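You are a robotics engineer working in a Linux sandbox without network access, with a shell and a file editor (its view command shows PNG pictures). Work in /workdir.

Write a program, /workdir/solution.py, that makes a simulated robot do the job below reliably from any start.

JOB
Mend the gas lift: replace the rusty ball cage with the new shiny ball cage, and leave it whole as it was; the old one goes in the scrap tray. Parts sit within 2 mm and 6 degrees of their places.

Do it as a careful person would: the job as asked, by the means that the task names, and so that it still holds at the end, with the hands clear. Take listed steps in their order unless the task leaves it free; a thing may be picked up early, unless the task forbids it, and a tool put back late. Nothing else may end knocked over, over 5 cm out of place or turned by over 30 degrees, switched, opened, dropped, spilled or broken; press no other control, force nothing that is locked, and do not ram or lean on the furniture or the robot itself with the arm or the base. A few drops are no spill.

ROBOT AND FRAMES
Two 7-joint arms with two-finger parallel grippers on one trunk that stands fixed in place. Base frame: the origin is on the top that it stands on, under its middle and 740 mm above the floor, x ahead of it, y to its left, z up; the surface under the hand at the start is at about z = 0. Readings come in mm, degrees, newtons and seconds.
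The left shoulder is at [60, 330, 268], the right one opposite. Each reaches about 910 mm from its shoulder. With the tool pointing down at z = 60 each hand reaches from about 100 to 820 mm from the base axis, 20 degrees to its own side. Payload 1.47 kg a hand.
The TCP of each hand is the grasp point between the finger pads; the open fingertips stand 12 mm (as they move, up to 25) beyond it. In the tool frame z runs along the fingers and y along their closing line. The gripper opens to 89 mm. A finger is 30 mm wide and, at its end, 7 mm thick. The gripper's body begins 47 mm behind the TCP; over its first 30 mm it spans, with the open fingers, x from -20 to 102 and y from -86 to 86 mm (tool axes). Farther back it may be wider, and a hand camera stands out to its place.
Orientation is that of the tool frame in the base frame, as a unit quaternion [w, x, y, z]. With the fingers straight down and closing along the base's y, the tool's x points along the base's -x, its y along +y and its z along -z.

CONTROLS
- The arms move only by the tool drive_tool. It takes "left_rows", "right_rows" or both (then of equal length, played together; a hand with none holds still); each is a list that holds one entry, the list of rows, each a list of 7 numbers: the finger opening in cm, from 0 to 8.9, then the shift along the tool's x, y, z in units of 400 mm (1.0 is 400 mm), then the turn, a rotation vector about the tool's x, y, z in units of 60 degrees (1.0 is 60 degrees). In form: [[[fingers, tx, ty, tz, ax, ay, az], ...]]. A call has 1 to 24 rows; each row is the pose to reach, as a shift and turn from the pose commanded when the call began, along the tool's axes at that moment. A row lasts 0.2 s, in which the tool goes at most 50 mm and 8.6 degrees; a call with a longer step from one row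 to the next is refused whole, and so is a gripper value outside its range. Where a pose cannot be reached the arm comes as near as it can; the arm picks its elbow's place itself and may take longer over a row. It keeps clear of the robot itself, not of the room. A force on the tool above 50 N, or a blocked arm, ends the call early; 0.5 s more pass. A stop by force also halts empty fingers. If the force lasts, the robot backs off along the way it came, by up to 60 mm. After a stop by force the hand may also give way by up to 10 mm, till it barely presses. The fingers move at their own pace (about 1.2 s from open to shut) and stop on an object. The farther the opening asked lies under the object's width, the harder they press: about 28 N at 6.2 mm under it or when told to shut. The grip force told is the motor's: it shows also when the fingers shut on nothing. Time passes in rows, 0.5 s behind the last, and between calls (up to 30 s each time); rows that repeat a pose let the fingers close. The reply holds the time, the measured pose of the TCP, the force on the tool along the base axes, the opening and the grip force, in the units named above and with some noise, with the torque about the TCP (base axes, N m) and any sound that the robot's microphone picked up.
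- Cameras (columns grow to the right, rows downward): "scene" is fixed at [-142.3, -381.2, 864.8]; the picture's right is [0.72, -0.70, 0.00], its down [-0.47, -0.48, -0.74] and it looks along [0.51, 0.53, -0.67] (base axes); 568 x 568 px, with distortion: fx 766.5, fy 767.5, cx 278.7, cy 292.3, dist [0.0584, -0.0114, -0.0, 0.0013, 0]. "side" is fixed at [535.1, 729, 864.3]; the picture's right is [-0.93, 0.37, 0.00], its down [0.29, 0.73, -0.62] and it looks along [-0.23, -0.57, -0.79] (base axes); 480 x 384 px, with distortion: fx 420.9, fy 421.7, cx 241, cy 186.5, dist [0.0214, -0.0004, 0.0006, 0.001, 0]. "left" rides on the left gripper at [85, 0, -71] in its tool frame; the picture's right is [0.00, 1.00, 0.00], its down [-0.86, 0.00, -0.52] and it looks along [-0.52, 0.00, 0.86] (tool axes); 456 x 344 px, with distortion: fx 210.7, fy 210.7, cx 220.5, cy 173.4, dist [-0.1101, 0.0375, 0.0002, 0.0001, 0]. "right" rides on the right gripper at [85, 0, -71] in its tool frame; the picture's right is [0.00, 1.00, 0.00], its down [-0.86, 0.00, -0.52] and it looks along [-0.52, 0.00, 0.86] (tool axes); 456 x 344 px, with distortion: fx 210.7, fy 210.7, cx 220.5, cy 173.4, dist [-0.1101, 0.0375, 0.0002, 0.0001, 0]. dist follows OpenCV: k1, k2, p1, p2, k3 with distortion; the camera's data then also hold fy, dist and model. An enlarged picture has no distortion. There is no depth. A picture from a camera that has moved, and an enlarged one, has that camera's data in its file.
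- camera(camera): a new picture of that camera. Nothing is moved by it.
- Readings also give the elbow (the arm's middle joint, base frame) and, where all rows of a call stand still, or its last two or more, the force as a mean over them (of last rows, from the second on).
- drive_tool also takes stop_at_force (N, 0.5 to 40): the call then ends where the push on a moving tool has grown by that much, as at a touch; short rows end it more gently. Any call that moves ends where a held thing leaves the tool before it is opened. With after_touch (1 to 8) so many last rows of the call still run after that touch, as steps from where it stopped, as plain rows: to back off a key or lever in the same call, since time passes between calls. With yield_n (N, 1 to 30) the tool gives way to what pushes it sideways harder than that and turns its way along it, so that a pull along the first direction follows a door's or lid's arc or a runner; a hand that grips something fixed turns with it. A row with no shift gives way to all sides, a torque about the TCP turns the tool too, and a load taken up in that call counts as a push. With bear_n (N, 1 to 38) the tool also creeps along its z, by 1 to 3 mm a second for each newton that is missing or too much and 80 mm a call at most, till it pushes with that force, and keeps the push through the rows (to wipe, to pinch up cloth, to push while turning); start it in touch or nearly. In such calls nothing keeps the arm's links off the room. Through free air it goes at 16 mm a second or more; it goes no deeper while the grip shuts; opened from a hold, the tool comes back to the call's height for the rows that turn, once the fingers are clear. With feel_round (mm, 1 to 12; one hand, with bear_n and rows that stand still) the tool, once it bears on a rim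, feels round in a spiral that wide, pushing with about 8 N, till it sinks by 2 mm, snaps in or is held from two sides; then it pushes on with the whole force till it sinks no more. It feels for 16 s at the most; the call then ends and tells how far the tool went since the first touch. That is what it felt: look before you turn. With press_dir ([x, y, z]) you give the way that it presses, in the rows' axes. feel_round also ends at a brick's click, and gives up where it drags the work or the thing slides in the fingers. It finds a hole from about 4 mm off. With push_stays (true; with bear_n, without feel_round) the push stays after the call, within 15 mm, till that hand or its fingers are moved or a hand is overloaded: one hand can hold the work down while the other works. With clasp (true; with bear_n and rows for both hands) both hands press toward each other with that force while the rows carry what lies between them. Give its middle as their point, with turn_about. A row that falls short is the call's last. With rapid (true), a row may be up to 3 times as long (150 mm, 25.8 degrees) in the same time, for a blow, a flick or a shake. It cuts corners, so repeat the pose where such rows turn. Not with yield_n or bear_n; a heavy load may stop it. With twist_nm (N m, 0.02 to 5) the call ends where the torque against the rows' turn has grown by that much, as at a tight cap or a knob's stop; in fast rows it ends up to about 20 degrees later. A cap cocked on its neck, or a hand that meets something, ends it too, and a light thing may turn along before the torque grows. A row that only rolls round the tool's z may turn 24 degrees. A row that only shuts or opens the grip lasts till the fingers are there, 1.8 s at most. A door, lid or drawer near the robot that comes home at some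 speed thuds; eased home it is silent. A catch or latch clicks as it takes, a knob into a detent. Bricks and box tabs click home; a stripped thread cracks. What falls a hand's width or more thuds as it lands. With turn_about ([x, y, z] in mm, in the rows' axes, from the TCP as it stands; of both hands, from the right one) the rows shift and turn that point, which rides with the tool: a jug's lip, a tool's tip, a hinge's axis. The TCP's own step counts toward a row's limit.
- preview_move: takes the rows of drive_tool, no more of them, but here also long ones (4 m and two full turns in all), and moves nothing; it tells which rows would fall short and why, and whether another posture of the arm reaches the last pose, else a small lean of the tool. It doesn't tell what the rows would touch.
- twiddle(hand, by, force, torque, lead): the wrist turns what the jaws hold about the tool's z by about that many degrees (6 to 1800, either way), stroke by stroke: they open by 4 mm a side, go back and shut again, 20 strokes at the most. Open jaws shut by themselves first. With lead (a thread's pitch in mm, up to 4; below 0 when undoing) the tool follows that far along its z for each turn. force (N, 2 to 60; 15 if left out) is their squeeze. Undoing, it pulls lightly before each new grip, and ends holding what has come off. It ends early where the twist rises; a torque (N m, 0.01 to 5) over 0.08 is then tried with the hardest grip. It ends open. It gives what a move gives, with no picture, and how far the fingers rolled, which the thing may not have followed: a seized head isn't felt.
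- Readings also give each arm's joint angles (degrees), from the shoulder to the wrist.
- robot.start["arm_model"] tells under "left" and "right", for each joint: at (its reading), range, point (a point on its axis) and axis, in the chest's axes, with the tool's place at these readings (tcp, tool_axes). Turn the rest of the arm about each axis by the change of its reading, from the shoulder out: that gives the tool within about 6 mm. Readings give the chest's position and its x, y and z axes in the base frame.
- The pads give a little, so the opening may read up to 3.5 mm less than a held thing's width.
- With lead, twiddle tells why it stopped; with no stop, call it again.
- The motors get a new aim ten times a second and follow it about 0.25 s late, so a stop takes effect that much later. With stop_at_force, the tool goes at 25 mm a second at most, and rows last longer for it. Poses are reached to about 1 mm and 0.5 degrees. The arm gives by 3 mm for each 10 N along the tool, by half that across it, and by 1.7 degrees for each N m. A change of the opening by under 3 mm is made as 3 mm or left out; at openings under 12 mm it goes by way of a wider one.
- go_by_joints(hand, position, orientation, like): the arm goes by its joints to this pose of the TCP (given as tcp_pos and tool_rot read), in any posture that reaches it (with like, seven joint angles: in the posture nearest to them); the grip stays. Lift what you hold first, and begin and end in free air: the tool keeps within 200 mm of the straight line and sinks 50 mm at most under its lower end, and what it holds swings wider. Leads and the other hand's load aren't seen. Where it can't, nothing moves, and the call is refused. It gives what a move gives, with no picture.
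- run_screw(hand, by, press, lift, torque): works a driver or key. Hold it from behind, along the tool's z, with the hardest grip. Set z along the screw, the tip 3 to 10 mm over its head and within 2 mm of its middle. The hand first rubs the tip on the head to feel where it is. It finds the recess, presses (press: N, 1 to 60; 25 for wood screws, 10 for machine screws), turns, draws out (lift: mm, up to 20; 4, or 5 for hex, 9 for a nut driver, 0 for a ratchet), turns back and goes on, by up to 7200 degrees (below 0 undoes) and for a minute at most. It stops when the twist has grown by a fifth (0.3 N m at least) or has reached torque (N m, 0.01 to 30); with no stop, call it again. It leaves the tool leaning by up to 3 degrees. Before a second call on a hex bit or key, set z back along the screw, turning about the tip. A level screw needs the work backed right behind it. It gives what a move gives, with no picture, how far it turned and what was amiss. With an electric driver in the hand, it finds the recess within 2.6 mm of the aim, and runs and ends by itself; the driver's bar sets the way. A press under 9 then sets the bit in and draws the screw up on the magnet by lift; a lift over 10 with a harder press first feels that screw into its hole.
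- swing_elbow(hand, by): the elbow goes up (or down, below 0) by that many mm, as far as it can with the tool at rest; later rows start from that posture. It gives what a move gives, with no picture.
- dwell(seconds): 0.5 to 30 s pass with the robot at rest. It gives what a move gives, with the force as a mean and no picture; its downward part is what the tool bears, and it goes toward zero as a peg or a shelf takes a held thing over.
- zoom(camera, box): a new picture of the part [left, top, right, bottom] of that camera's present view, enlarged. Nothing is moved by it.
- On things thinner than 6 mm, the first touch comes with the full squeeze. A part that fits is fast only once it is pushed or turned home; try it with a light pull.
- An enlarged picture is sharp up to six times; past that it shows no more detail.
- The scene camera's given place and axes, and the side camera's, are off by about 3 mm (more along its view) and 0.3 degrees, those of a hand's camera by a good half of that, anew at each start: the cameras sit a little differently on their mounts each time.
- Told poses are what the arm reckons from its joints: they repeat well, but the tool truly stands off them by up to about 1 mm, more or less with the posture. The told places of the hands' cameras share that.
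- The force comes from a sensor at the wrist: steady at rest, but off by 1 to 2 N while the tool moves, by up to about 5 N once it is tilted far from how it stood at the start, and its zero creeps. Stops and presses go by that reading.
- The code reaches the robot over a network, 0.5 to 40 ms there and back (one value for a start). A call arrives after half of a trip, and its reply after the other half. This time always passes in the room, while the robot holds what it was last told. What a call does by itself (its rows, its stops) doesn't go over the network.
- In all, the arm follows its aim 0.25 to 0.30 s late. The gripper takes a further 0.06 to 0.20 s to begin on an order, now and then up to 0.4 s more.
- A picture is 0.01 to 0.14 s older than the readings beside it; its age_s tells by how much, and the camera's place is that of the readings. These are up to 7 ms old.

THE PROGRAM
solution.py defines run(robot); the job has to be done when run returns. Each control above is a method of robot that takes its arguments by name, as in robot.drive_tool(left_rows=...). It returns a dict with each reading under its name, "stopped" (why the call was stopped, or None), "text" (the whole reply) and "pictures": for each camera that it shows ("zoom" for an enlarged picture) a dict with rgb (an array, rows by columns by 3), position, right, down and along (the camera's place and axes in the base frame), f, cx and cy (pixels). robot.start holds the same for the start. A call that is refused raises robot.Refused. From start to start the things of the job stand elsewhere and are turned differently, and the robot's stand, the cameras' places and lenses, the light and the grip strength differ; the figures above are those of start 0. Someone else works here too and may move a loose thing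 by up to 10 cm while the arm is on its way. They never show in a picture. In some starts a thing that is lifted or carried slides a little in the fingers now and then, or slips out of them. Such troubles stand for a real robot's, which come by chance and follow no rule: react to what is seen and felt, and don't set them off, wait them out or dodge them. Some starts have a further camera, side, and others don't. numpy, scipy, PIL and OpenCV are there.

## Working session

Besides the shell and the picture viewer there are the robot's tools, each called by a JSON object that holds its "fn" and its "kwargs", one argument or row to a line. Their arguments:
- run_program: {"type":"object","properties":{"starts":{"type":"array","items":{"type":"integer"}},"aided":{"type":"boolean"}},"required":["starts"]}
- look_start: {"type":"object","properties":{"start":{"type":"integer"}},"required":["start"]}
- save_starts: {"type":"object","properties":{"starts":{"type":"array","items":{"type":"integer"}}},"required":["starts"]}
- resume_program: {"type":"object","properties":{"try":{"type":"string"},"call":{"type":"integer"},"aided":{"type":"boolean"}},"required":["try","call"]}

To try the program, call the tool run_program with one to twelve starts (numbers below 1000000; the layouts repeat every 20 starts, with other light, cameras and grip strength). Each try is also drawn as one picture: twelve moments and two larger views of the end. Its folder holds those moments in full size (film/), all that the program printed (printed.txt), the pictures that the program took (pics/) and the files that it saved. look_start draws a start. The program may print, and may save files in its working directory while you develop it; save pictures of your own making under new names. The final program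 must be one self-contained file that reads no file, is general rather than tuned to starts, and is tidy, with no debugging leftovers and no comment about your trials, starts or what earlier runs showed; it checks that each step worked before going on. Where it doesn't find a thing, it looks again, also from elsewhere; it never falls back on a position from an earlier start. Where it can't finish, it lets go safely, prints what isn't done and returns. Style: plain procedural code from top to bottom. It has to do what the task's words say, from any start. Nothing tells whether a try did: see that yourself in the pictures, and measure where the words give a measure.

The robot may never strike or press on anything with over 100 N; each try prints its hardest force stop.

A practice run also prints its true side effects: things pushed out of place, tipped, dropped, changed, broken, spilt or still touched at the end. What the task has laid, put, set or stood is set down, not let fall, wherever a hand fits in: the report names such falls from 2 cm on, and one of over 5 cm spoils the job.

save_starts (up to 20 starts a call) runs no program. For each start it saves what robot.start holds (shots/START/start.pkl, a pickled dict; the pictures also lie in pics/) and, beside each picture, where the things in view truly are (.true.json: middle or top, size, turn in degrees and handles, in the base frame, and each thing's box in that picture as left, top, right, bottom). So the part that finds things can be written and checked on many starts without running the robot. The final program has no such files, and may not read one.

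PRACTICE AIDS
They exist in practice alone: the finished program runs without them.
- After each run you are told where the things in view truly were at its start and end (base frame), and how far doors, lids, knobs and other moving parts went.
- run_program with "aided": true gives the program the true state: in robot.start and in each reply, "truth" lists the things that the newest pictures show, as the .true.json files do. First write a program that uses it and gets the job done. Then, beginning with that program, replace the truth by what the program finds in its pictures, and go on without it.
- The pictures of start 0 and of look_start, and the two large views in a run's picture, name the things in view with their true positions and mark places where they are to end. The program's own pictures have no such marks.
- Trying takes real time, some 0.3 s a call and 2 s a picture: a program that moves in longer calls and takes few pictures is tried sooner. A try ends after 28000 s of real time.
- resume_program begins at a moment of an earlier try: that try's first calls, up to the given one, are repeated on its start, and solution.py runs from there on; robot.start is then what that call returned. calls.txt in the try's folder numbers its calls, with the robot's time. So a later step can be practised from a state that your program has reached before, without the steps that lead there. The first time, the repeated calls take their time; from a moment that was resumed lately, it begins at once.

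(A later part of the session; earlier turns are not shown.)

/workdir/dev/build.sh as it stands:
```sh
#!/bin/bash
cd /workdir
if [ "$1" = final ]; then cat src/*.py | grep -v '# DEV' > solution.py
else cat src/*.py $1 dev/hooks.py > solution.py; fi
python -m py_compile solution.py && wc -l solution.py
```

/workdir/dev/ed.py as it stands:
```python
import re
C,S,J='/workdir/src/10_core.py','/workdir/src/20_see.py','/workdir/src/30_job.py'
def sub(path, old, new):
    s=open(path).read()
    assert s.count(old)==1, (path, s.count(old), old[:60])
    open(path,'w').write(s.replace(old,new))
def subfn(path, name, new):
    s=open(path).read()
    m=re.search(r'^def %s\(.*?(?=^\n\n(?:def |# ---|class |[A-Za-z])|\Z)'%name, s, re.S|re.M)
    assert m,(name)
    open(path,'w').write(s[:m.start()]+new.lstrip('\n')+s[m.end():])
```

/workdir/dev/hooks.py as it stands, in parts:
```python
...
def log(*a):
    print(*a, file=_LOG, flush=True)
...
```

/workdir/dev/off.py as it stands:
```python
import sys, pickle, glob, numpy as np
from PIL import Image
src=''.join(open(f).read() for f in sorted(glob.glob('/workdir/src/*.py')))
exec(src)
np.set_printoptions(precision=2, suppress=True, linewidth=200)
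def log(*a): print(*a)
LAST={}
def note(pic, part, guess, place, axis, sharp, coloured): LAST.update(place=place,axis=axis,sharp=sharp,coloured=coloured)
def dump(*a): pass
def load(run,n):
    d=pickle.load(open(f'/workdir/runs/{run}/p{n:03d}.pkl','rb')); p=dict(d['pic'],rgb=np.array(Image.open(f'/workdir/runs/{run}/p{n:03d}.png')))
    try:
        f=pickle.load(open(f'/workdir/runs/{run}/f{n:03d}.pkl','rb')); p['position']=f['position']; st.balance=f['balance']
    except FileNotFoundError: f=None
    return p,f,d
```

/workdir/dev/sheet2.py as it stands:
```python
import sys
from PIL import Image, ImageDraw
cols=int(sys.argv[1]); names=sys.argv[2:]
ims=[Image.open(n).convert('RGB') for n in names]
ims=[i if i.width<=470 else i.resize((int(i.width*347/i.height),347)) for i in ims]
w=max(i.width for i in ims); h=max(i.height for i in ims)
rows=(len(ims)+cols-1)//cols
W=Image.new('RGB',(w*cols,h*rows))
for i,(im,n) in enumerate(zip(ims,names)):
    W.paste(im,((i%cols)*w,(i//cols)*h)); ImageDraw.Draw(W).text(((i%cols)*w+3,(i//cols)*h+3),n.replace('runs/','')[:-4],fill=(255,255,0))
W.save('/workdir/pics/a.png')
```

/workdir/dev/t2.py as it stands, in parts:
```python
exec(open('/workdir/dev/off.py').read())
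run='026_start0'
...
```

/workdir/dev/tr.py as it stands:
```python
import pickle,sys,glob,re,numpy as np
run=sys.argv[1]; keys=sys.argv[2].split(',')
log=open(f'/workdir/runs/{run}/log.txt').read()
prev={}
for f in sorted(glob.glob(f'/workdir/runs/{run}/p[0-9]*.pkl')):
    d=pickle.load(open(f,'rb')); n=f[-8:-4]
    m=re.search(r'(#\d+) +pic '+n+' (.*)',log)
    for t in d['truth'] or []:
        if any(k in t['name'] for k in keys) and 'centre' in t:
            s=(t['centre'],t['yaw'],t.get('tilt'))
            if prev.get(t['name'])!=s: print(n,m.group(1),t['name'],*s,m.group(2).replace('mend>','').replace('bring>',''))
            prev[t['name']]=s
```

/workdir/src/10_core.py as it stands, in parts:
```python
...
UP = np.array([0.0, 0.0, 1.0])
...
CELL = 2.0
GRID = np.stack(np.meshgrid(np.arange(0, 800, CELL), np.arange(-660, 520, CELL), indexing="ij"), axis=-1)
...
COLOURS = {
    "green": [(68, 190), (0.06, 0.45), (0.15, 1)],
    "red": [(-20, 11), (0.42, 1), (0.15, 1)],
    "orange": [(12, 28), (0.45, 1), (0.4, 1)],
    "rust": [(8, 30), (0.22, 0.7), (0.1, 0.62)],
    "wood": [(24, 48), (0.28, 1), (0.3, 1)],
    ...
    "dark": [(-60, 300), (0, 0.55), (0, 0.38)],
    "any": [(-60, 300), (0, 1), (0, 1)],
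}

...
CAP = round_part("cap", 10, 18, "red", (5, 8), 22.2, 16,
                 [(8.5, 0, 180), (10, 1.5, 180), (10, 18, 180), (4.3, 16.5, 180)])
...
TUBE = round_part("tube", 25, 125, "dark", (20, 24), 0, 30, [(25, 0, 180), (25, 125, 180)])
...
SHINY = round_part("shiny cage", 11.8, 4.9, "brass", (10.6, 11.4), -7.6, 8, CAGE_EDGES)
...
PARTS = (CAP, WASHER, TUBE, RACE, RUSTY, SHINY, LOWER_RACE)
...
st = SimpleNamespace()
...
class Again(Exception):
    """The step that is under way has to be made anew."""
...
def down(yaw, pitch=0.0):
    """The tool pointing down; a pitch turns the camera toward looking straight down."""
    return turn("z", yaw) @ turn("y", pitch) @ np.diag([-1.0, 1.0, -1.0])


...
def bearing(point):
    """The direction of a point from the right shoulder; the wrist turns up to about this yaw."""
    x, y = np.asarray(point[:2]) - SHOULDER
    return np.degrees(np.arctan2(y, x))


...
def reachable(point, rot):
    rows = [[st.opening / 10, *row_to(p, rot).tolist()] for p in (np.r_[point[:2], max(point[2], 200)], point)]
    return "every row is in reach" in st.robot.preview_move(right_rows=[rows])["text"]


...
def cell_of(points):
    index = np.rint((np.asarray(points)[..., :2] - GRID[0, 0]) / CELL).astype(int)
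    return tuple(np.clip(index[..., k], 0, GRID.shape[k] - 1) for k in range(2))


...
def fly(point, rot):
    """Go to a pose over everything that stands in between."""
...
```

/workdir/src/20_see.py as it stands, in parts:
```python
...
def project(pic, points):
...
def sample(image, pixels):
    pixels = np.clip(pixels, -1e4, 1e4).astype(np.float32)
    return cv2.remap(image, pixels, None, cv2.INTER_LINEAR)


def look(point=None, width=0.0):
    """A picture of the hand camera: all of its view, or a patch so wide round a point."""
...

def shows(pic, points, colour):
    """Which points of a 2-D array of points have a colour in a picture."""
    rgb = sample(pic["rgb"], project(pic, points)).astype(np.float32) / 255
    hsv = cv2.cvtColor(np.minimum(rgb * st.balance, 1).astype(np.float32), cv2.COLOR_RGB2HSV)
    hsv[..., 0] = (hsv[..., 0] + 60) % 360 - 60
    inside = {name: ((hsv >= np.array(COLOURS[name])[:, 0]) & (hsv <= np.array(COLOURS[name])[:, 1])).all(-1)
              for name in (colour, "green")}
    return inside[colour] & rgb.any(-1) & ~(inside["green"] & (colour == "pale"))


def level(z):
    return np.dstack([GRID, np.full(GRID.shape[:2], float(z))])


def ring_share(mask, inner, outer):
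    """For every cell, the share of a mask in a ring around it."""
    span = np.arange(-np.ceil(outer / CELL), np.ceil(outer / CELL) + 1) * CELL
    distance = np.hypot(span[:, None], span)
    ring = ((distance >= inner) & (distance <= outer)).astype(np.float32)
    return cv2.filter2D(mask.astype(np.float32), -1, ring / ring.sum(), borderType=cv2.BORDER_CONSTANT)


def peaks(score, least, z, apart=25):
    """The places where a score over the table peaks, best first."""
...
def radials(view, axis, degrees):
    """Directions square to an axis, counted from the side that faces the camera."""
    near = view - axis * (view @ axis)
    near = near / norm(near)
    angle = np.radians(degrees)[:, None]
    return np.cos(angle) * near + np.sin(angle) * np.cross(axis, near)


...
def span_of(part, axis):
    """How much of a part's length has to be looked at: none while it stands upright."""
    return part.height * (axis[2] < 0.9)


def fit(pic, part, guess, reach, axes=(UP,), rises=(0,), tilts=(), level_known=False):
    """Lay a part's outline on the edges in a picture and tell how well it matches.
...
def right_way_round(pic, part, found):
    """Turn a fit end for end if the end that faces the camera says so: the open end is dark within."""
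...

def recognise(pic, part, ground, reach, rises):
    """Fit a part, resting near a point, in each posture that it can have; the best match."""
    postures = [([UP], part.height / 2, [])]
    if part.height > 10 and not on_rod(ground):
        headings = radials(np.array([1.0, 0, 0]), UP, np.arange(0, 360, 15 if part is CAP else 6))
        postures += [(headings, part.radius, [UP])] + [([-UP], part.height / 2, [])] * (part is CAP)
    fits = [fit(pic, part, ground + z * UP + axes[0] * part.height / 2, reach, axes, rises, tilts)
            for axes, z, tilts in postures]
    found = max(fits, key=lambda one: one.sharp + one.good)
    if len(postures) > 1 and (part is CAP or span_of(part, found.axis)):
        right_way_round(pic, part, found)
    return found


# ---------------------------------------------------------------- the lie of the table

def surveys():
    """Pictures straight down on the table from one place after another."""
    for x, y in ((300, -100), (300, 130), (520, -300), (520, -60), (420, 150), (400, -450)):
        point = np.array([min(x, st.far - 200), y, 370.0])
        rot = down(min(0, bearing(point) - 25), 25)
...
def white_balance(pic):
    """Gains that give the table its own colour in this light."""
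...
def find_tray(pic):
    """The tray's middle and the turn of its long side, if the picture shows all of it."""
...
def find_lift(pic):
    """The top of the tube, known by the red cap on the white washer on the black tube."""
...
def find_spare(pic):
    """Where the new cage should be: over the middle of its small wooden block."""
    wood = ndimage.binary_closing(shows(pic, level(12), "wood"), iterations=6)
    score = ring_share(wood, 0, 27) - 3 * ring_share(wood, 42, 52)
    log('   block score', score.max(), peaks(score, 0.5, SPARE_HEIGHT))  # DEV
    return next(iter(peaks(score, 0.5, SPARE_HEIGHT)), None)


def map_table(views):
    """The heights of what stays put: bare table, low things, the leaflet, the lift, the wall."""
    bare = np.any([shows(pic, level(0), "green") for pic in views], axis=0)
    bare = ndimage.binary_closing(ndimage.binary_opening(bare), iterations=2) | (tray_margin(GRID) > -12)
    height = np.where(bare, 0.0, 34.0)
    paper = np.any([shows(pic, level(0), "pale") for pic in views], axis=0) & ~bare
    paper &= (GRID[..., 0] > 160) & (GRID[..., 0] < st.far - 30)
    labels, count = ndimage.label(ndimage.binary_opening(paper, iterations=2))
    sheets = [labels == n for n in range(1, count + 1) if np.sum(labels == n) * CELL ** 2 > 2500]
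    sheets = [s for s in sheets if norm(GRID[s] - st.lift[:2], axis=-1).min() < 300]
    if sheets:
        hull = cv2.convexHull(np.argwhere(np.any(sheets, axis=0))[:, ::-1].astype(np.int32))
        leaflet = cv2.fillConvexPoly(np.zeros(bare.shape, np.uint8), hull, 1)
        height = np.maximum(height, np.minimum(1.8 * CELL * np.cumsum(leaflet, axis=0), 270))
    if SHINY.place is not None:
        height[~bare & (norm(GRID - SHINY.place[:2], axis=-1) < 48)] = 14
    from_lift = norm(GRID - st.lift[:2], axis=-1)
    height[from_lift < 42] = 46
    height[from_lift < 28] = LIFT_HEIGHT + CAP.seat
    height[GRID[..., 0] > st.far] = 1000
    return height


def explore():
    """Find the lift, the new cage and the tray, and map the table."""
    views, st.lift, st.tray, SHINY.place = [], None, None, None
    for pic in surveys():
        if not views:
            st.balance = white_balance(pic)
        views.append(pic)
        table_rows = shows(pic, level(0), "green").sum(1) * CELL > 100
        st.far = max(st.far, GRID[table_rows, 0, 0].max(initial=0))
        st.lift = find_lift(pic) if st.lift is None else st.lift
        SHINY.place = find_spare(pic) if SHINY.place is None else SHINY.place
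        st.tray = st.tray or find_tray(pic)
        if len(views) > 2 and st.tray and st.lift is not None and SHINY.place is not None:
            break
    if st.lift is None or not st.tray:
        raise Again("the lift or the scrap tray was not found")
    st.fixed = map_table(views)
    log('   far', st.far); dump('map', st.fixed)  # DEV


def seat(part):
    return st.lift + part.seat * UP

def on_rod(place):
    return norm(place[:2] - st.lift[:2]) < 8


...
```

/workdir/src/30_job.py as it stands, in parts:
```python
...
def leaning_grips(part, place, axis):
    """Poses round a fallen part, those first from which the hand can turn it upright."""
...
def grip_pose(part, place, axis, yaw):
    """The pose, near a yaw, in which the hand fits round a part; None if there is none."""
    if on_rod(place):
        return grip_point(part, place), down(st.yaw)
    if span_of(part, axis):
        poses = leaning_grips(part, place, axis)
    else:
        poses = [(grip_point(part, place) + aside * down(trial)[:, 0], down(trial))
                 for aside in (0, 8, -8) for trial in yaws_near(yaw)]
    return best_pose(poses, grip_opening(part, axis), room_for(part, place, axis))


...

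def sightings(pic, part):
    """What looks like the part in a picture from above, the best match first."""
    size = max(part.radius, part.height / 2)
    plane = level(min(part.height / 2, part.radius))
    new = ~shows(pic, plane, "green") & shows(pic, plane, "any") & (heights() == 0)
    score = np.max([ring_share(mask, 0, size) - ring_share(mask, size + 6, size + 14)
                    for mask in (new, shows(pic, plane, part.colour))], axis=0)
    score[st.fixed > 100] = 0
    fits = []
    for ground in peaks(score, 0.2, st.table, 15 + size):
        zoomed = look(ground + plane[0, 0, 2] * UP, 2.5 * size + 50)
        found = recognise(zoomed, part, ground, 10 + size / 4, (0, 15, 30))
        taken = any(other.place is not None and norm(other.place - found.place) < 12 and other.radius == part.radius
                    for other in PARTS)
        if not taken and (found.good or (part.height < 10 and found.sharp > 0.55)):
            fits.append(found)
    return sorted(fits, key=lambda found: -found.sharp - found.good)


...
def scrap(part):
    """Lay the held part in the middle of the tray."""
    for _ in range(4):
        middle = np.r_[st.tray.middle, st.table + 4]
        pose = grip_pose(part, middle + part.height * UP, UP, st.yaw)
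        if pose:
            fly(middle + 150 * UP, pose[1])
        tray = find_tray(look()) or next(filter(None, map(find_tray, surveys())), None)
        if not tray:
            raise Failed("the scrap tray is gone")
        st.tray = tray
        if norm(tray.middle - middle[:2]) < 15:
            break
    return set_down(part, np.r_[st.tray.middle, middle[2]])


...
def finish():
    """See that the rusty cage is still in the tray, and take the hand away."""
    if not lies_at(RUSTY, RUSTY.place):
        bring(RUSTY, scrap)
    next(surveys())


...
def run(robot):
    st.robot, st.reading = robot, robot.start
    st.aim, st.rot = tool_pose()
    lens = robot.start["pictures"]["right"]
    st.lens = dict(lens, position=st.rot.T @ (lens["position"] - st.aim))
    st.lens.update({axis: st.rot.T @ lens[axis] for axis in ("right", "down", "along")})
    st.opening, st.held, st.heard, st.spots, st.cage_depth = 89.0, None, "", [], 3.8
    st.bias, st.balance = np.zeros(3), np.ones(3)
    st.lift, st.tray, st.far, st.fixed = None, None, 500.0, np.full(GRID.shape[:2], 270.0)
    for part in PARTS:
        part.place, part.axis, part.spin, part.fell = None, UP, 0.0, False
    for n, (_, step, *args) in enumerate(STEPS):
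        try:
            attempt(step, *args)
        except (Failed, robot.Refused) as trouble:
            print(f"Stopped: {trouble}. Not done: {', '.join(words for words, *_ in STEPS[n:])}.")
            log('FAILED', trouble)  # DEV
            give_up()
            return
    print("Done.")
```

View /workdir/pics/a.png

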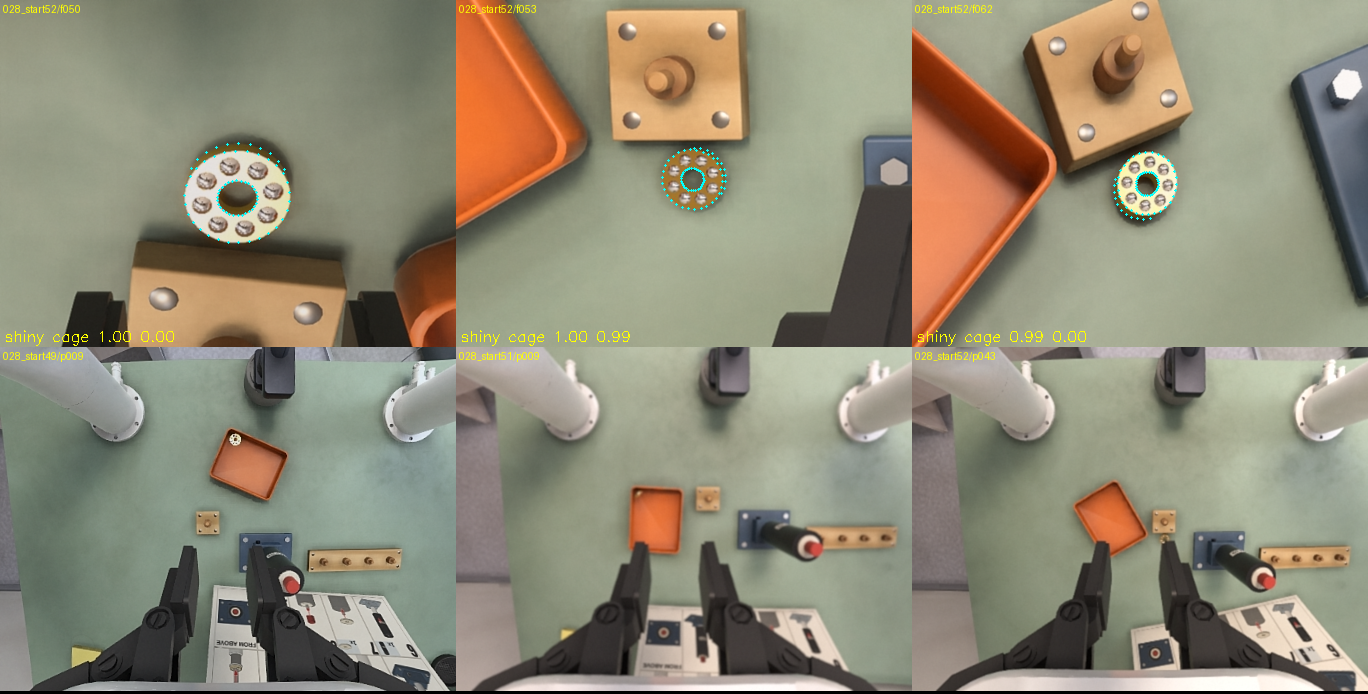

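```bash
cd /workdir; python - <<'EOF'
import sys; sys.path.insert(0,'/workdir/dev')
from ed import *
sub(C,'''    "any": [(-60, 300), (0, 1), (0, 1)],
''','''    "glare": [(-60, 300), (0, 0.5), (0.8, 1)],
''')
subfn(S,'shows','''
def shows(pic, points, colour):
    """Which points of a 2-D array of points have a colour in a picture."""
    rgb = sample(pic["rgb"], project(pic, points)).astype(np.float32) / 255
    hsv = cv2.cvtColor(np.minimum(rgb * st.balance, 1).astype(np.float32), cv2.COLOR_RGB2HSV)
    hsv[..., 0] = (hsv[..., 0] + 60) % 360 - 60

    def inside(name):
        low, high = np.transpose(COLOURS[name])
        return ((hsv >= low) & (hsv <= high)).all(-1) & rgb.any(-1)

    if colour == "pale":
        return inside("pale") & ~inside("green") | inside("glare") & (hsv[..., 2] > 0.95)
    return inside("brass") | inside("glare") if colour == "brass" else inside(colour)


def changes(pic, before, points):
    """How much each point has changed, from 0 to 1, since an earlier picture from the same place."""
    now, then = (sample(one["rgb"], project(one, points)).astype(np.float32) for one in (pic, before))
    near = np.ones((3, 3), np.uint8)
    beyond = np.maximum(now - cv2.dilate(then, near), cv2.erode(then, near) - now).max(-1)
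    return np.clip((beyond - 4) / 20, 0, 1) * (now.any(-1) & then.any(-1))
''')
subfn(S,'recognise','''
def recognise(pic, part, ground, reach, rises):
    """Fit a part, resting near a point, in the postures that it can have; the best match."""
    level_ways = radials(np.eye(3)[0], UP, np.arange(0, 360, 6 if part is TUBE else 15))
    postures = [([UP], part.height / 2, [])]
    if part.height < 10:
        leaning = [way * np.sin(lean) + UP * np.cos(lean) for lean in (0.45, 0.9, 1.35) for way in level_ways[::2]]
        postures.append((leaning, part.radius / 2, np.eye(3)[:2]))
    else:
        postures += [(level_ways, part.radius, [UP])] + [([-UP], part.height / 2, [])] * (part is CAP)
    fits = []
    for axes, z, tilts in postures:
        fits.append(fit(pic, part, ground + z * UP + axes[0] * part.height / 2, reach, axes, rises, tilts))
        if on_rod(ground) or (fits[-1].good and fits[-1].sharp > 0.85):
            break
    found = max(fits, key=lambda one: one.sharp + one.good + 0.05 * (one is fits[0]))
    if not on_rod(ground) and (part is CAP or part is TUBE and span_of(part, found.axis)):
        right_way_round(pic, part, found)
    return found
''')
subfn(S,'surveys','''
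def survey(point):
    """A picture straight down on the table from above a point; None if that is out of reach."""
    rot = down(min(0, bearing(point) - 25), 25)
    st.opening = 0 if st.held else 89
    if not reachable(point, rot):
        return None
    fly(point, rot)
    return look()


def surveys():
    """The first pictures of the table, each with a new one from the same place."""
    for point, before in st.views:
        pic = survey(point)
        if pic:
            yield pic, before
''')
subfn(S,'explore','''
def explore():
    """Find the lift, the new cage and the tray, and map the table."""
    st.views, st.lift, st.tray, SHINY.place = [], None, None, None
    for x, y in ((300, -100), (300, 130), (450, 130), (520, -80), (520, -300), (380, -400)):
        point = np.array([min(x, st.far - 200), y, 370.0])
        pic = survey(point)
        if not pic:
            continue
        if not st.views:
            st.balance = white_balance(pic)
        st.views.append((point, pic))
        table_rows = shows(pic, level(0), "green").sum(1) * CELL > 100
        st.far = max(st.far, GRID[table_rows, 0, 0].max(initial=0))
        st.lift = find_lift(pic) if st.lift is None else st.lift
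        SHINY.place = find_spare(pic) if SHINY.place is None else SHINY.place
        st.tray = st.tray or find_tray(pic)
    if st.lift is None or not st.tray:
        raise Again("the lift or the scrap tray was not found")
    st.fixed = map_table([pic for _, pic in st.views])
    log('   far', st.far); dump('map', st.fixed)  # DEV
''')
sub(S,'''        height[~bare & (norm(GRID - SHINY.place[:2], axis=-1) < 48)] = 14
''','''        from_block = norm(GRID - SHINY.place[:2], axis=-1)
        height[~bare & (from_block < 48)] = 14
        height[from_block < 8] = 38
''')
subfn(J,'sightings','''
def sightings(pic, before, part):
    """What looks like the part in a picture from above, the best match first."""
    size = max(part.radius, part.height / 2)
    plane = level(min(part.height / 2, part.radius))
    new = changes(pic, before, plane)
    score = sum(weight * (ring_share(mask, 0, size) - ring_share(mask, size + 6, size + 14))
                for weight, mask in ((1, new), (0.3, shows(pic, plane, part.colour))))
    for other in PARTS:
        if other.place is not None:
            score[norm(GRID - other.place[:2], axis=-1) < 10] = 0
    fits = []
    for ground in peaks(score * (st.fixed < 100), 0.17, st.table, 15 + size):
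        zoomed = look(ground + plane[0, 0, 2] * UP, 2.5 * size + 50)
        found = recognise(zoomed, part, ground, 10 + size / 4, (0, 15, 30))
        taken = any(other.place is not None and norm((other.place - found.place)[:2]) < 10 for other in PARTS)
        if not taken and (found.good or (part.height < 10 and found.sharp > 0.75)):
            fits.append(found)
            if found.good and found.sharp > 0.85:
                break
    return sorted(fits, key=lambda found: -found.sharp - found.good)
''')
sub(J,'''    for pic in surveys():
        for guess in sightings(pic, part):''','''    for pic, before in surveys():
        for guess in sightings(pic, before, part):''')
sub(J,'''next(filter(None, map(find_tray, surveys())), None)''','''next(filter(None, (find_tray(pic) for pic, _ in surveys())), None)''')
sub(J,'''    if span_of(part, axis):
        poses = leaning_grips(part, place, axis)
''','''    if span_of(part, axis):
        poses = leaning_grips(part, place, axis) if part.height > 10 else []
''')
sub(J,'''    next(surveys())
''','''    survey(st.views[0][0])
''')
sub(J,'''st.lift, st.tray, st.far, st.fixed = None''','''st.lift, st.tray, st.far, st.fixed = None''')
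EOF
dev/build.sh dev/x3.py
```

```text
1212 solution.py
```

{"fn": "run_program", "kwargs": {
  "starts": [49,50,51,52],
  "aided": true
}}

```text
start 49: the program ran to its end; ended at 93 s after 104 calls; force stops 0; side effects: none; picture: runs/029_start49/film.png
truly, at the start (base frame, mm): shiny ball cage middle [305.0, -130.0, 25.0], turned -90.0 degrees; lift tube middle [375.0, 0.0, 107.0], turned -90.0 degrees; end washer middle [375.0, 0.0, 171.0], turned -90.0 degrees; retaining cap middle [375.0, 0.0, 183.0], turned -90.0 degrees; scrap tray top [180.0, -41.0, 4.0], turned -23.0 degrees; leaflet middle [566.0, 82.0, 133.0], turned -95.0 degrees
truly, at the end (base frame, mm): shiny ball cage middle [120.0, -83.0, 16.0], turned -24.0 degrees; lift tube middle [375.0, 0.0, 107.0], turned -90.0 degrees; end washer middle [375.0, 0.0, 171.0], turned -90.0 degrees; retaining cap middle [375.0, 0.0, 183.0], turned -90.0 degrees; scrap tray top [180.0, -41.0, 4.0], turned -23.0 degrees; leaflet middle [579.0, 83.0, 133.0], turned -93.0 degrees; scrap tray middle [180.0, -41.0, 13.0], turned -23.0 degrees; sticky notes middle [665.0, -450.0, 5.0], turned -98.0 degrees
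-- corner
Stopped: the hand cannot get at the shiny cage. Not done: exp.

start 50: the program ran to its end; ended at 134 s after 116 calls; force stops 0; side effects: none; picture: runs/029_start50/film.png
truly, at the start (base frame, mm): shiny ball cage middle [205.0, 70.0, 25.0], turned -90.0 degrees; lift tube middle [275.0, 200.0, 107.0], turned -90.0 degrees; end washer middle [275.0, 200.0, 171.0], turned -90.0 degrees; retaining cap middle [275.0, 200.0, 183.0], turned -90.0 degrees; scrap tray top [175.0, -66.0, 4.0], turned -118.0 degrees; leaflet middle [535.0, 210.0, 133.0], turned -81.0 degrees
truly, at the end (base frame, mm): shiny ball cage middle [211.0, -118.0, 15.0], turned 38.0 degrees; lift tube middle [275.0, 200.0, 107.0], turned -90.0 degrees; end washer middle [275.0, 200.0, 171.0], turned -90.0 degrees; retaining cap middle [275.0, 200.0, 183.0], turned -90.0 degrees; scrap tray top [175.0, -66.0, 4.0], turned -118.0 degrees; leaflet middle [535.0, 210.0, 133.0], turned -81.0 degrees; sticky notes middle [565.0, -250.0, 5.0], turned -98.0 degrees; scrap tray middle [175.0, -66.0, 13.0], turned -118.0 degrees
-- corner
Stopped: the hand cannot get at the shiny cage. Not done: exp.

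start 51: the program ran to its end; ended at 518 s after 557 calls; force stops 0; side effects: none; picture: runs/029_start51/film.png
truly, at the start (base frame, mm): shiny ball cage middle [255.0, -30.0, 25.0], turned -90.0 degrees; lift tube middle [325.0, 100.0, 107.0], turned -90.0 degrees; end washer middle [325.0, 100.0, 171.0], turned -90.0 degrees; retaining cap middle [325.0, 100.0, 183.0], turned -90.0 degrees; scrap tray top [300.0, -143.0, 4.0], turned -94.0 degrees; scrap tray middle [300.0, -143.0, 13.0], turned -94.0 degrees; leaflet middle [610.0, 30.0, 133.0], turned -93.0 degrees
truly, at the end (base frame, mm): shiny ball cage middle [507.0, 125.0, 3.0], turned 49.0 degrees; lift tube middle [325.0, 100.0, 107.0], turned -90.0 degrees; end washer middle [325.0, 100.0, 171.0], turned -90.0 degrees; retaining cap middle [325.0, 100.0, 183.0], turned -90.0 degrees; scrap tray top [291.0, -138.0, 4.0], turned -94.0 degrees; sticky notes middle [615.0, -350.0, 5.0], turned -98.0 degrees; scrap tray middle [291.0, -138.0, 13.0], turned -94.0 degrees; leaflet middle [610.0, 30.0, 133.0], turned -93.0 degrees
-- corner
Once more: the shiny cage lay in a tight place.
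-- block
-- wall
Once more: the shiny cage lay in a tight place.
-- lift
Once more: the shiny cage lay in a tight place.
Once more: the shiny cage lay in a tight place.
Once more: the shiny cage lay in a tight place.
Once more: the shiny cage lay in a tight place.
Once more: the shiny cage lay in a tight place.
Once more: the shiny cage lay in a tight place.
Once more: the shiny cage lay in a tight place.
Once more: the shiny cage lay in a tight place.
Once more: the shiny cage lay in a tight place.
Once more: the shiny cage lay in a tight place.
Once more: the shiny cage lay in a tight place.
Once more: the shiny cage lay in a tight place.
Once more: the shiny cage lay in a tight place.
Once more: the shiny cage lay in a tight place.
Stopped: it went amiss too often. Not done: exp.

start 52: the program ran to its end; ended at 70 s after 72 calls; force stops 0; side effects: none; picture: runs/029_start52/film.png
truly, at the start (base frame, mm): shiny ball cage middle [305.0, -30.0, 25.0], turned -90.0 degrees; lift tube middle [375.0, 100.0, 107.0], turned -90.0 degrees; end washer middle [375.0, 100.0, 171.0], turned -90.0 degrees; retaining cap middle [375.0, 100.0, 183.0], turned -90.0 degrees; scrap tray top [300.0, -146.0, 4.0], turned -60.0 degrees
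truly, at the end (base frame, mm): shiny ball cage middle [248.0, -126.0, 15.0], turned 171.0 degrees; lift tube middle [375.0, 100.0, 107.0], turned -90.0 degrees; end washer middle [375.0, 100.0, 171.0], turned -90.0 degrees; retaining cap middle [375.0, 100.0, 183.0], turned -90.0 degrees; scrap tray top [300.0, -146.0, 4.0], turned -60.0 degrees; sticky notes middle [665.0, -350.0, 5.0], turned -98.0 degrees; leaflet middle [626.0, 118.0, 133.0], turned -79.0 degrees; scrap tray middle [300.0, -146.0, 13.0], turned -60.0 degrees
-- corner
Stopped: the hand cannot get at the shiny cage. Not done: exp.
```

```bash
cd /workdir; python dev/tr.py 029_start49 leaflet | tail -4; grep -E "^#" runs/029_start49/log.txt | grep -v "pic p" | tail -32 | cut -c1-165 | sed -e 's/attempt>//g;s/J=[^]]*\]//' | awk '/preview/{n++; if(n>2) next} {print}'; for s in 49 50 52; do grep "FIT" runs/029_start$s/log.txt | tail -2 | cut -c1-150; done
```

```text
p001 #5 leaflet [566.0, 82.0, 133.0] -95.0 0 attempt>prepare>explore>survey
p016 #59 leaflet [577.0, 83.0, 133.0] -93.0 0 attempt>attempt>locate>search>inspect>hover
p024 #102 leaflet [579.0, 83.0, 133.0] -93.0 0 attempt>attempt>locate>search>inspect>hover
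#61 [62.8] bring>locate>search>inspect>hover>fly>drive r p=[487.2, -73.0, 152.2] ypr=[22.6  0.1  0. ] F=[0.2, -0.2, -0.1] g=40.0/0.0 J=[  24   10    
#62 [64.5] bring>locate>search>inspect>hover>fly>drive r p=[474.6, 74.7, 152.2] ypr=[-7.5  0.3 -0.3] F=[0.1, 0.1, -0.2] g=40.0/0.0 J=[  37   25    9 
#63 [65.7] bring>locate>search>inspect>hover>fly>drive r p=[474.5, 74.5, 94.3] ypr=[-7.5  0.3 -0.3] F=[-0.2, -0.4, 0.0] g=40.0/0.1 J=[  37   30    9 
#66 [69.6] bring>locate>search>surveys>survey>fly>drive r p=[474.9, 74.7, 195.6] ypr=[-7.5  0.1 -0. ] F=[-0.2, 0.0, -0.4] g=88.9/0.0 J=[  36   23   1
#67 [72.2] bring>locate>search>surveys>survey>fly>drive r p=[299.4, 130.2, 370.2] ypr=[ 0.1 25.  -0.4] F=[-1.1, -0.1, 0.0] g=88.9/0.0 J=[  41   24   
#70   preview right hand would fall short: row 1, 2 (row 1: the arm would meet the other arm; short by 330.0 mm and 16.0 degrees; no clear posture reaches the last p
#71   preview right hand would fall short: row 1, 2 (row 1: the arm would meet the other arm; short by 329.0 mm and 21.0 degrees; no clear posture reaches the last p
#90 [77.5] bring>locate>search>surveys>survey>fly>drive r p=[520.0, -299.6, 370.0] ypr=[-21.1  25.1  -0.1] F=[-1.2, -0.2, -0.2] g=88.9/0.1 J=[   2   
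#95 [82.7] bring>locate>search>inspect>hover>fly>drive r p=[504.2, -96.3, 135.0] ypr=[7.6 0.2 0. ] F=[0.0, 0.1, -0.1] g=40.0/0.2 J=[  23   12    5  1
#96 [83.6] bring>locate>search>inspect>hover>fly>drive r p=[505.2, -96.9, 121.4] ypr=[7.6 0.1 0. ] F=[-0.3, -0.5, 0.6] g=40.0/0.3 J=[  23   14    5  
#99 [87.5] bring>locate>search>inspect>hover>fly>drive r p=[505.1, -96.4, 143.8] ypr=[7.6 0.1 0.1] F=[0.1, -0.1, -0.3] g=40.0/0.0 J=[  22   12    5  
#100 [88.4] bring>locate>search>inspect>hover>fly>drive r p=[517.1, -111.1, 143.7] ypr=[7.6 0.2 0.1] F=[0.2, -0.1, -0.1] g=40.0/0.1 J=[  21   13    5
#101 [89.4] bring>locate>search>inspect>hover>fly>drive r p=[517.4, -110.5, 124.0] ypr=[7.7 0.1 0.2] F=[-2.2, -0.3, 3.1] g=40.0/1.0 J=[  21   14    5
#103 [91.2] give_up>let_go>set_fingers>drive r p=[517.3, -111.5, 123.0] ypr=[7.6 0.2 0.1] F=[0.1, 0.1, -0.3] g=50.0/0.1 
#104 [92.5] give_up>let_go>move_z>drive r p=[517.7, -111.4, 162.9] ypr=[7.6 0.2 0.1] F=[0.1, -0.4, 0.0] g=50.4/0.0 
   FIT p024 shiny cage guess=[ 517.67 -111.19    1.62] got=[ 522.62 -113.39    1.78] axis=[0. 0. 1.] sharp=0.11 col=0.54
   FIT p024 shiny cage guess=[ 518.73 -111.19    4.83] got=[ 517.78 -105.75   10.24] axis=[-0.06  1.    0.07] sharp=1.00 col=1.00
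   FIT p036 shiny cage guess=[523.12  85.51  11.14] got=[534.39  85.62  -5.83] axis=[0. 0. 1.] sharp=0.09 col=0.65
   FIT p036 shiny cage guess=[524.18  85.51  14.35] got=[513.76  85.11  29.17] axis=[-0.17  0.98  0.11] sharp=0.89 col=0.83
   FIT p019 shiny cage guess=[ 701.81 -317.7   -56.79] got=[ 706.13 -319.39  -57.11] axis=[0. 0. 1.] sharp=0.09 col=0.62
   FIT p019 shiny cage guess=[ 702.88 -317.7   -53.59] got=[ 713.1  -315.9   -64.19] axis=[0.14 0.99 0.03] sharp=0.85 col=1.00
```

```bash
cd /workdir; tac runs/029_start51/log.txt | sed '/INJECT/q' | tac | grep -E "drag_clear|AGAIN|INJ" | cut -c1-170 | sed -e 's/attempt>//g;s/bring>take>grip>//;s/J=[^]]*\]//' | head -24;  python dev/tr.py 029_start51 shiny | tail -12 | cut -c1-70; python dev/sheet2.py 3 $(for s in 49 50 52 51; do ls runs/029_start$s/f[0-9]*.png | tail -1; done) runs/029_start51/map.png runs/029_start49/map.png
```

```text
INJECT drop lift [362.34 124.7 ]
#353 [319.0] drag_clear>fly>drive r p=[578.8, -341.5, 68.8] ypr=[-22.8  -0.2  -0.1] F=[0.0, -0.1, 0.5] g=0.0/22.6 J=[   1   22   -2  117  
#354 [321.7] drag_clear>fly>drive r p=[565.6, -336.4, 83.2] ypr=[-97.9  -0.1   0.3] F=[0.2, 0.0, 0.4] g=0.0/22.5 J=[ 12  18 -13 120   6  4
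#355 [323.9] drag_clear>lower>move_z>drive r p=[565.9, -336.5, 51.9] ypr=[-97.7  -0.1   0.3] F=[0.0, 0.0, 0.6] g=0.0/22.6 J=[ 11  22 -12 1
#356 [326.6] drag_clear>lower>move_z>drive r p=[566.5, -336.5, 39.8] ypr=[-97.7  -0.1   0.3] F=[0.0, 0.1, 0.6] g=0.0/22.5 J=[ 10  24 -11 1
#357 [327.8] drag_clear>move_z>drive r p=[566.1, -336.6, 69.6] ypr=[-97.7  -0.1   0.3] F=[0.1, 0.1, 0.2] g=0.0/22.9 J=[ 11  20 -12 120   6
AGAIN the shiny cage lay in a tight place
#370 [337.8] drag_clear>fly>drive r p=[561.1, -338.3, 101.2] ypr=[-22.6  -0.1   0. ] F=[0.0, 0.2, 0.4] g=0.0/9.6 J=[  -1   15    0  120   
#371 [339.9] drag_clear>lower>move_z>drive r p=[560.4, -338.1, 70.4] ypr=[-22.5   0.    0. ] F=[0.3, 0.3, 0.4] g=0.0/23.1 J=[   2   19   -
#372 [342.7] drag_clear>lower>move_z>drive r p=[561.2, -338.5, 59.0] ypr=[-22.6   0.    0. ] F=[0.1, 0.1, 0.4] g=0.0/22.4 J=[   2   20   -
#373 [343.9] drag_clear>move_z>drive r p=[560.7, -338.4, 88.5] ypr=[-22.6   0.    0. ] F=[0.0, -0.1, 0.4] g=0.0/22.1 J=[   1   17   -2  12
AGAIN the shiny cage lay in a tight place
#386 [352.4] drag_clear>fly>drive r p=[554.1, -331.6, 113.2] ypr=[-22.6  -0.1   0. ] F=[-0.1, 0.0, 0.3] g=0.0/15.9 J=[   1   13   -2  121 
#387 [354.5] drag_clear>lower>move_z>drive r p=[554.4, -332.3, 82.3] ypr=[-22.6   0.    0. ] F=[0.0, 0.2, 0.7] g=0.0/23.0 J=[   1   16   -
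#388 [357.3] drag_clear>lower>move_z>drive r p=[554.5, -331.4, 70.3] ypr=[-22.6   0.    0. ] F=[-0.3, 0.1, 0.5] g=0.0/22.4 J=[   1   18   
#389 [358.4] drag_clear>move_z>drive r p=[554.4, -331.4, 100.5] ypr=[-22.6  -0.1   0. ] F=[0.0, 0.1, 0.2] g=0.0/22.5 J=[   1   14   -1  12
AGAIN the shiny cage lay in a tight place
#402 [367.1] drag_clear>fly>drive r p=[553.6, -346.7, 110.8] ypr=[-22.6  -0.1   0.1] F=[0.1, 0.3, 0.3] g=0.0/13.6 J=[  -1   13   -1  121  
#403 [369.2] drag_clear>lower>move_z>drive r p=[553.6, -346.9, 80.0] ypr=[-22.6  -0.1   0.1] F=[-0.1, 0.0, 0.3] g=0.0/23.2 J=[  -1   17   
#404 [372.0] drag_clear>lower>move_z>drive r p=[553.7, -347.0, 68.3] ypr=[-22.6  -0.1   0.1] F=[0.0, 0.1, 0.4] g=0.0/23.1 J=[  -1   18   -
#405 [373.1] drag_clear>move_z>drive r p=[553.5, -346.6, 97.8] ypr=[-22.5  -0.1   0.1] F=[0.2, 0.2, 0.4] g=0.0/22.6 J=[  -1   15   -1  122
AGAIN the shiny cage lay in a tight place
#418 [381.8] drag_clear>fly>drive r p=[548.1, -357.5, 116.2] ypr=[-22.6  -0.1   0.1] F=[-0.2, 0.2, 0.4] g=0.0/18.7 J=[  -2   12   -1  122 
#419 [383.9] drag_clear>lower>move_z>drive r p=[548.8, -357.2, 85.2] ypr=[-22.6  -0.1   0.1] F=[0.1, 0.1, 0.4] g=0.0/23.0 J=[  -3   15   -
p023 #120 shiny ball cage [295.0, -31.0, 3.0] 42.0 180 attempt>attempt
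p027 #135 shiny ball cage [294.0, -32.0, 26.0] 41.0 180 attempt>attemp
p028 #141 shiny ball cage [219.0, 110.0, 33.0] 42.0 180 attempt>attemp
p029 #149 shiny ball cage [218.0, 111.0, 3.0] 41.0 180 attempt>attempt
p031 #160 shiny ball cage [218.0, 110.0, 27.0] 41.0 180 attempt>attemp
p032 #168 shiny ball cage [356.0, -169.0, 7.0] 30.0 180 attempt>attemp
p036 #187 shiny ball cage [329.0, -167.0, 7.0] 30.0 180 attempt>attemp
p037 #195 shiny ball cage [328.0, -167.0, 30.0] 30.0 180 attempt>attem
p038 #201 shiny ball cage [220.0, 112.0, 34.0] 120.0 180 attempt>attem
p039 #209 shiny ball cage [219.0, 112.0, 3.0] 120.0 180 attempt>attemp
p041 #220 shiny ball cage [220.0, 111.0, 27.0] 121.0 180 attempt>attem
p042 #228 shiny ball cage [507.0, 125.0, 3.0] 49.0 0 attempt>attempt>l
```

View /workdir/pics/a.png

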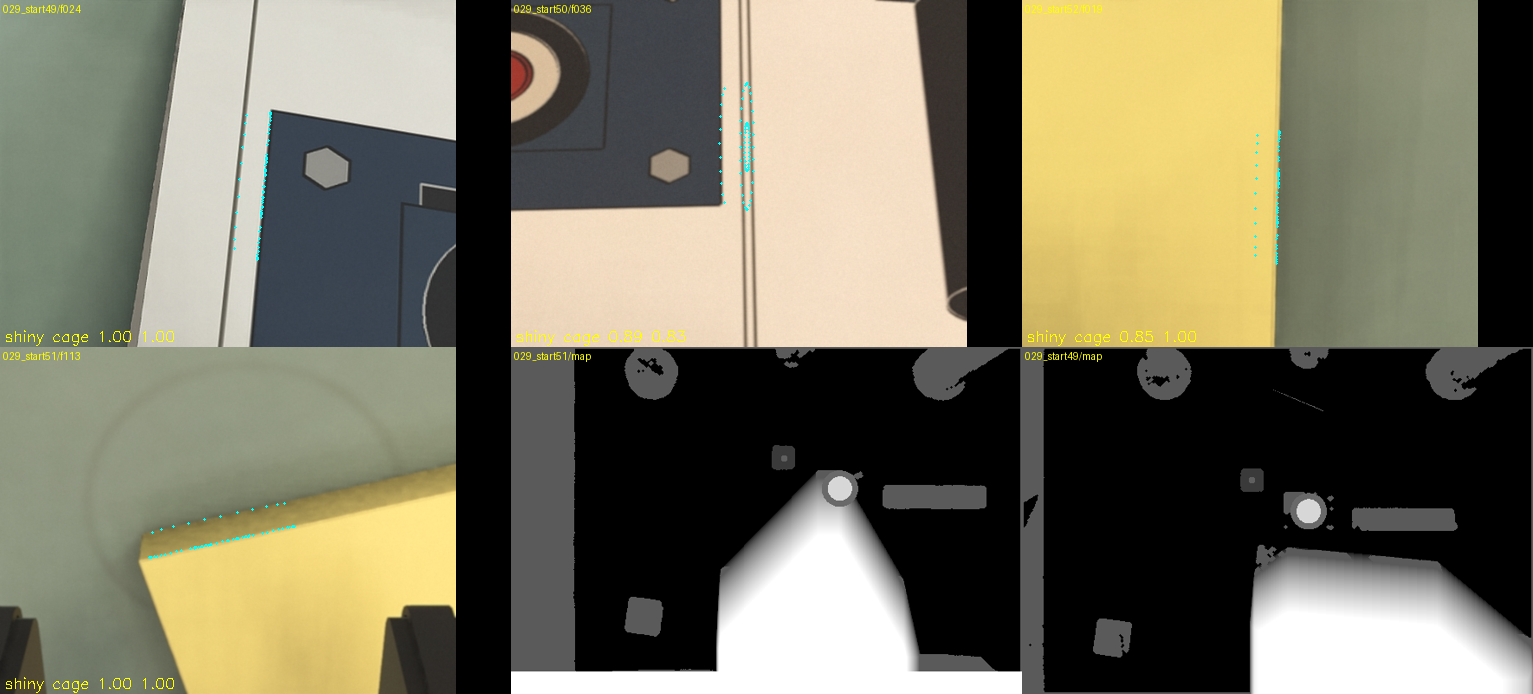

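```bash
cd /workdir; python - <<'EOF'
import json,glob
for s in (0,1,9,10,15):
    for f in sorted(glob.glob(f'shots/{s}/pics/*scene.true.json')):
        d=json.load(open(f)); d=d if isinstance(d,list) else d.get('things',d)
        for t in d:
            if s==0 or 'leaflet' in t['name']: print(s,{k:v for k,v in t.items() if k not in('box','handles')})
EOF
cat > dev/t3.py <<'EOF'
exec(open('/workdir/dev/off.py').read())
import re
def log(*a): pass
for run in sys.argv[1:]:
    L=open(f'runs/{run}/log.txt').read()
    first=[int(n) for n in re.findall(r'pic p(\d+) \S*explore>survey\n',L)]
    later=[int(n) for n in re.findall(r'pic p(\d+) \S*surveys>survey\n',L)]
    V=[load(run,n)[0] for n in first]
    for n in later[:8]:
        p,_,d=load(run,n)
        b=min(V,key=lambda v:norm(v['position']-p['position']))
        new=changes(p,b,level(2.5)); sc=ring_share(new,0,11.8)-ring_share(new,17.8,25.8)
        tr=[t['centre'] for t in d['truth'] if 'shiny' in t['name']]
        print(run,n,tr,[(int(q[0]),int(q[1]),round(float(sc[cell_of(q)]),2)) for q in peaks(sc,0.1,0,27)])
EOF
python dev/t3.py 029_start49 029_start50 029_start51 029_start52
```

```text
0 {'name': 'shiny ball cage', 'centre': [305.0, 20.0, 25.0], 'size': [24.0, 24.0, 6.0], 'yaw': -90.0, 'tilt': 0, 'foot_top_z': [22.0, 28.0]}
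0 {'name': 'lift tube', 'centre': [375.0, 150.0, 107.0], 'size': [50.0, 50.0, 125.0], 'yaw': -90.0, 'tilt': 0, 'foot_top_z': [45.0, 170.0]}
0 {'name': 'end washer', 'centre': [375.0, 150.0, 171.0], 'size': [34.0, 34.0, 3.0], 'yaw': -90.0, 'tilt': 0, 'foot_top_z': [170.0, 173.0]}
0 {'name': 'retaining cap', 'centre': [375.0, 150.0, 183.0], 'size': [20.0, 20.0, 18.0], 'yaw': -90.0, 'tilt': 0, 'foot_top_z': [174.0, 192.0]}
0 {'name': 'scrap tray', 'top': [425.0, -164.0, 4.0], 'size': [98.0, 128.0], 'yaw': -92.0}
0 {'name': 'scrap tray', 'centre': [425.0, -164.0, 13.0], 'size': [110.0, 140.0, 25.0], 'yaw': -92.0, 'tilt': 0, 'foot_top_z': [0.0, 25.0]}
0 {'name': 'leaflet', 'centre': [638.0, 270.0, 133.0], 'size': [420.0, 193.0, 265.0], 'yaw': -97.0, 'tilt': 0, 'foot_top_z': [0.0, 265.0]}
1 {'name': 'leaflet', 'centre': [570.0, 87.0, 133.0], 'size': [420.0, 193.0, 265.0], 'yaw': -75.0, 'tilt': 0, 'foot_top_z': [0.0, 265.0]}
9 {'name': 'leaflet', 'centre': [566.0, 82.0, 133.0], 'size': [420.0, 193.0, 265.0], 'yaw': -95.0, 'tilt': 0, 'foot_top_z': [0.0, 265.0]}
10 {'name': 'leaflet', 'centre': [535.0, 210.0, 133.0], 'size': [420.0, 193.0, 265.0], 'yaw': -81.0, 'tilt': 0, 'foot_top_z': [0.0, 265.0]}
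15 {'name': 'leaflet', 'centre': [435.0, 214.0, 133.0], 'size': [420.0, 193.0, 265.0], 'yaw': -83.0, 'tilt': 0, 'foot_top_z': [0.0, 265.0]}
029_start49 11 [[120.0, -83.0, 16.0]] [(462, 70, 0.8), (578, 286, 0.68), (584, 106, 0.62), (756, 300, 0.61), (478, -64, 0.61), (530, 308, 0.59)]
029_start49 18 [[120.0, -83.0, 16.0]] [(748, 508, 0.77), (654, -434, 0.62), (570, 508, 0.62), (694, -438, 0.62), (10, -356, 0.58), (734, -442, 0.56)]
029_start49 20 [[120.0, -83.0, 16.0]] [(658, -116, 0.7), (692, 226, 0.68), (788, 158, 0.67), (674, 46, 0.66), (790, 198, 0.65), (736, 108, 0.64)]
029_start50 11 [[211.0, -118.0, 15.0]] [(212, -122, 0.72), (676, 174, 0.68), (584, 286, 0.61), (732, 294, 0.57), (212, 72, 0.57), (742, 324, 0.53)]
029_start50 17 [[211.0, -118.0, 15.0]] [(204, 68, 0.69), (730, 508, 0.69), (216, -116, 0.62), (674, 406, 0.49), (206, -142, 0.47), (730, 236, 0.46)]
029_start50 27 [[211.0, -118.0, 15.0]] [(192, 80, 0.78), (202, -118, 0.66), (532, 108, 0.32), (788, 124, 0.31), (566, 134, 0.31), (540, 56, 0.3)]
029_start51 11 [[253.0, -162.0, 7.0]] [(254, -166, 0.92), (692, -412, 0.65), (646, -578, 0.62), (640, 354, 0.62), (562, 256, 0.61), (708, 202, 0.61)]
029_start51 23 [[295.0, -31.0, 3.0]] [(298, -34, 0.59), (746, 330, 0.57), (256, -30, 0.55), (564, 260, 0.54), (638, 356, 0.52), (378, -186, 0.52)]
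029_start51 32 [[356.0, -169.0, 7.0]] [(352, -172, 0.72), (260, -32, 0.62), (746, 328, 0.57), (312, -200, 0.55), (682, 182, 0.54), (734, 292, 0.53)]
029_start51 42 [[507.0, 125.0, 3.0]] [(640, -572, 0.65), (694, -410, 0.64), (746, 326, 0.63), (374, -116, 0.62), (262, -34, 0.59), (692, -648, 0.58)]
029_start51 44 [[507.0, 125.0, 3.0]] [(504, 120, 0.59), (734, 508, 0.58), (374, -116, 0.57), (366, -212, 0.54), (258, -40, 0.51), (252, -80, 0.48)]
029_start51 49 [[507.0, 125.0, 3.0]] [(506, 120, 0.93), (242, -28, 0.8), (364, -200, 0.55), (374, -114, 0.52), (788, 134, 0.49), (742, 252, 0.49)]
029_start51 60 [[507.0, 125.0, 3.0]] [(504, 120, 0.91), (262, -32, 0.56), (220, -82, 0.54), (736, -650, 0.51), (370, -116, 0.48), (238, -18, 0.47)]
029_start51 69 [[507.0, 125.0, 3.0]] [(504, 120, 0.79), (264, -38, 0.56), (224, -76, 0.53), (788, -270, 0.42), (698, 56, 0.41), (246, -166, 0.39)]
029_start52 13 [[248.0, -126.0, 15.0]] [(250, -128, 0.7), (318, -36, 0.42), (154, -320, 0.19), (74, 324, 0.19), (750, 120, 0.18), (752, 178, 0.17)]
```

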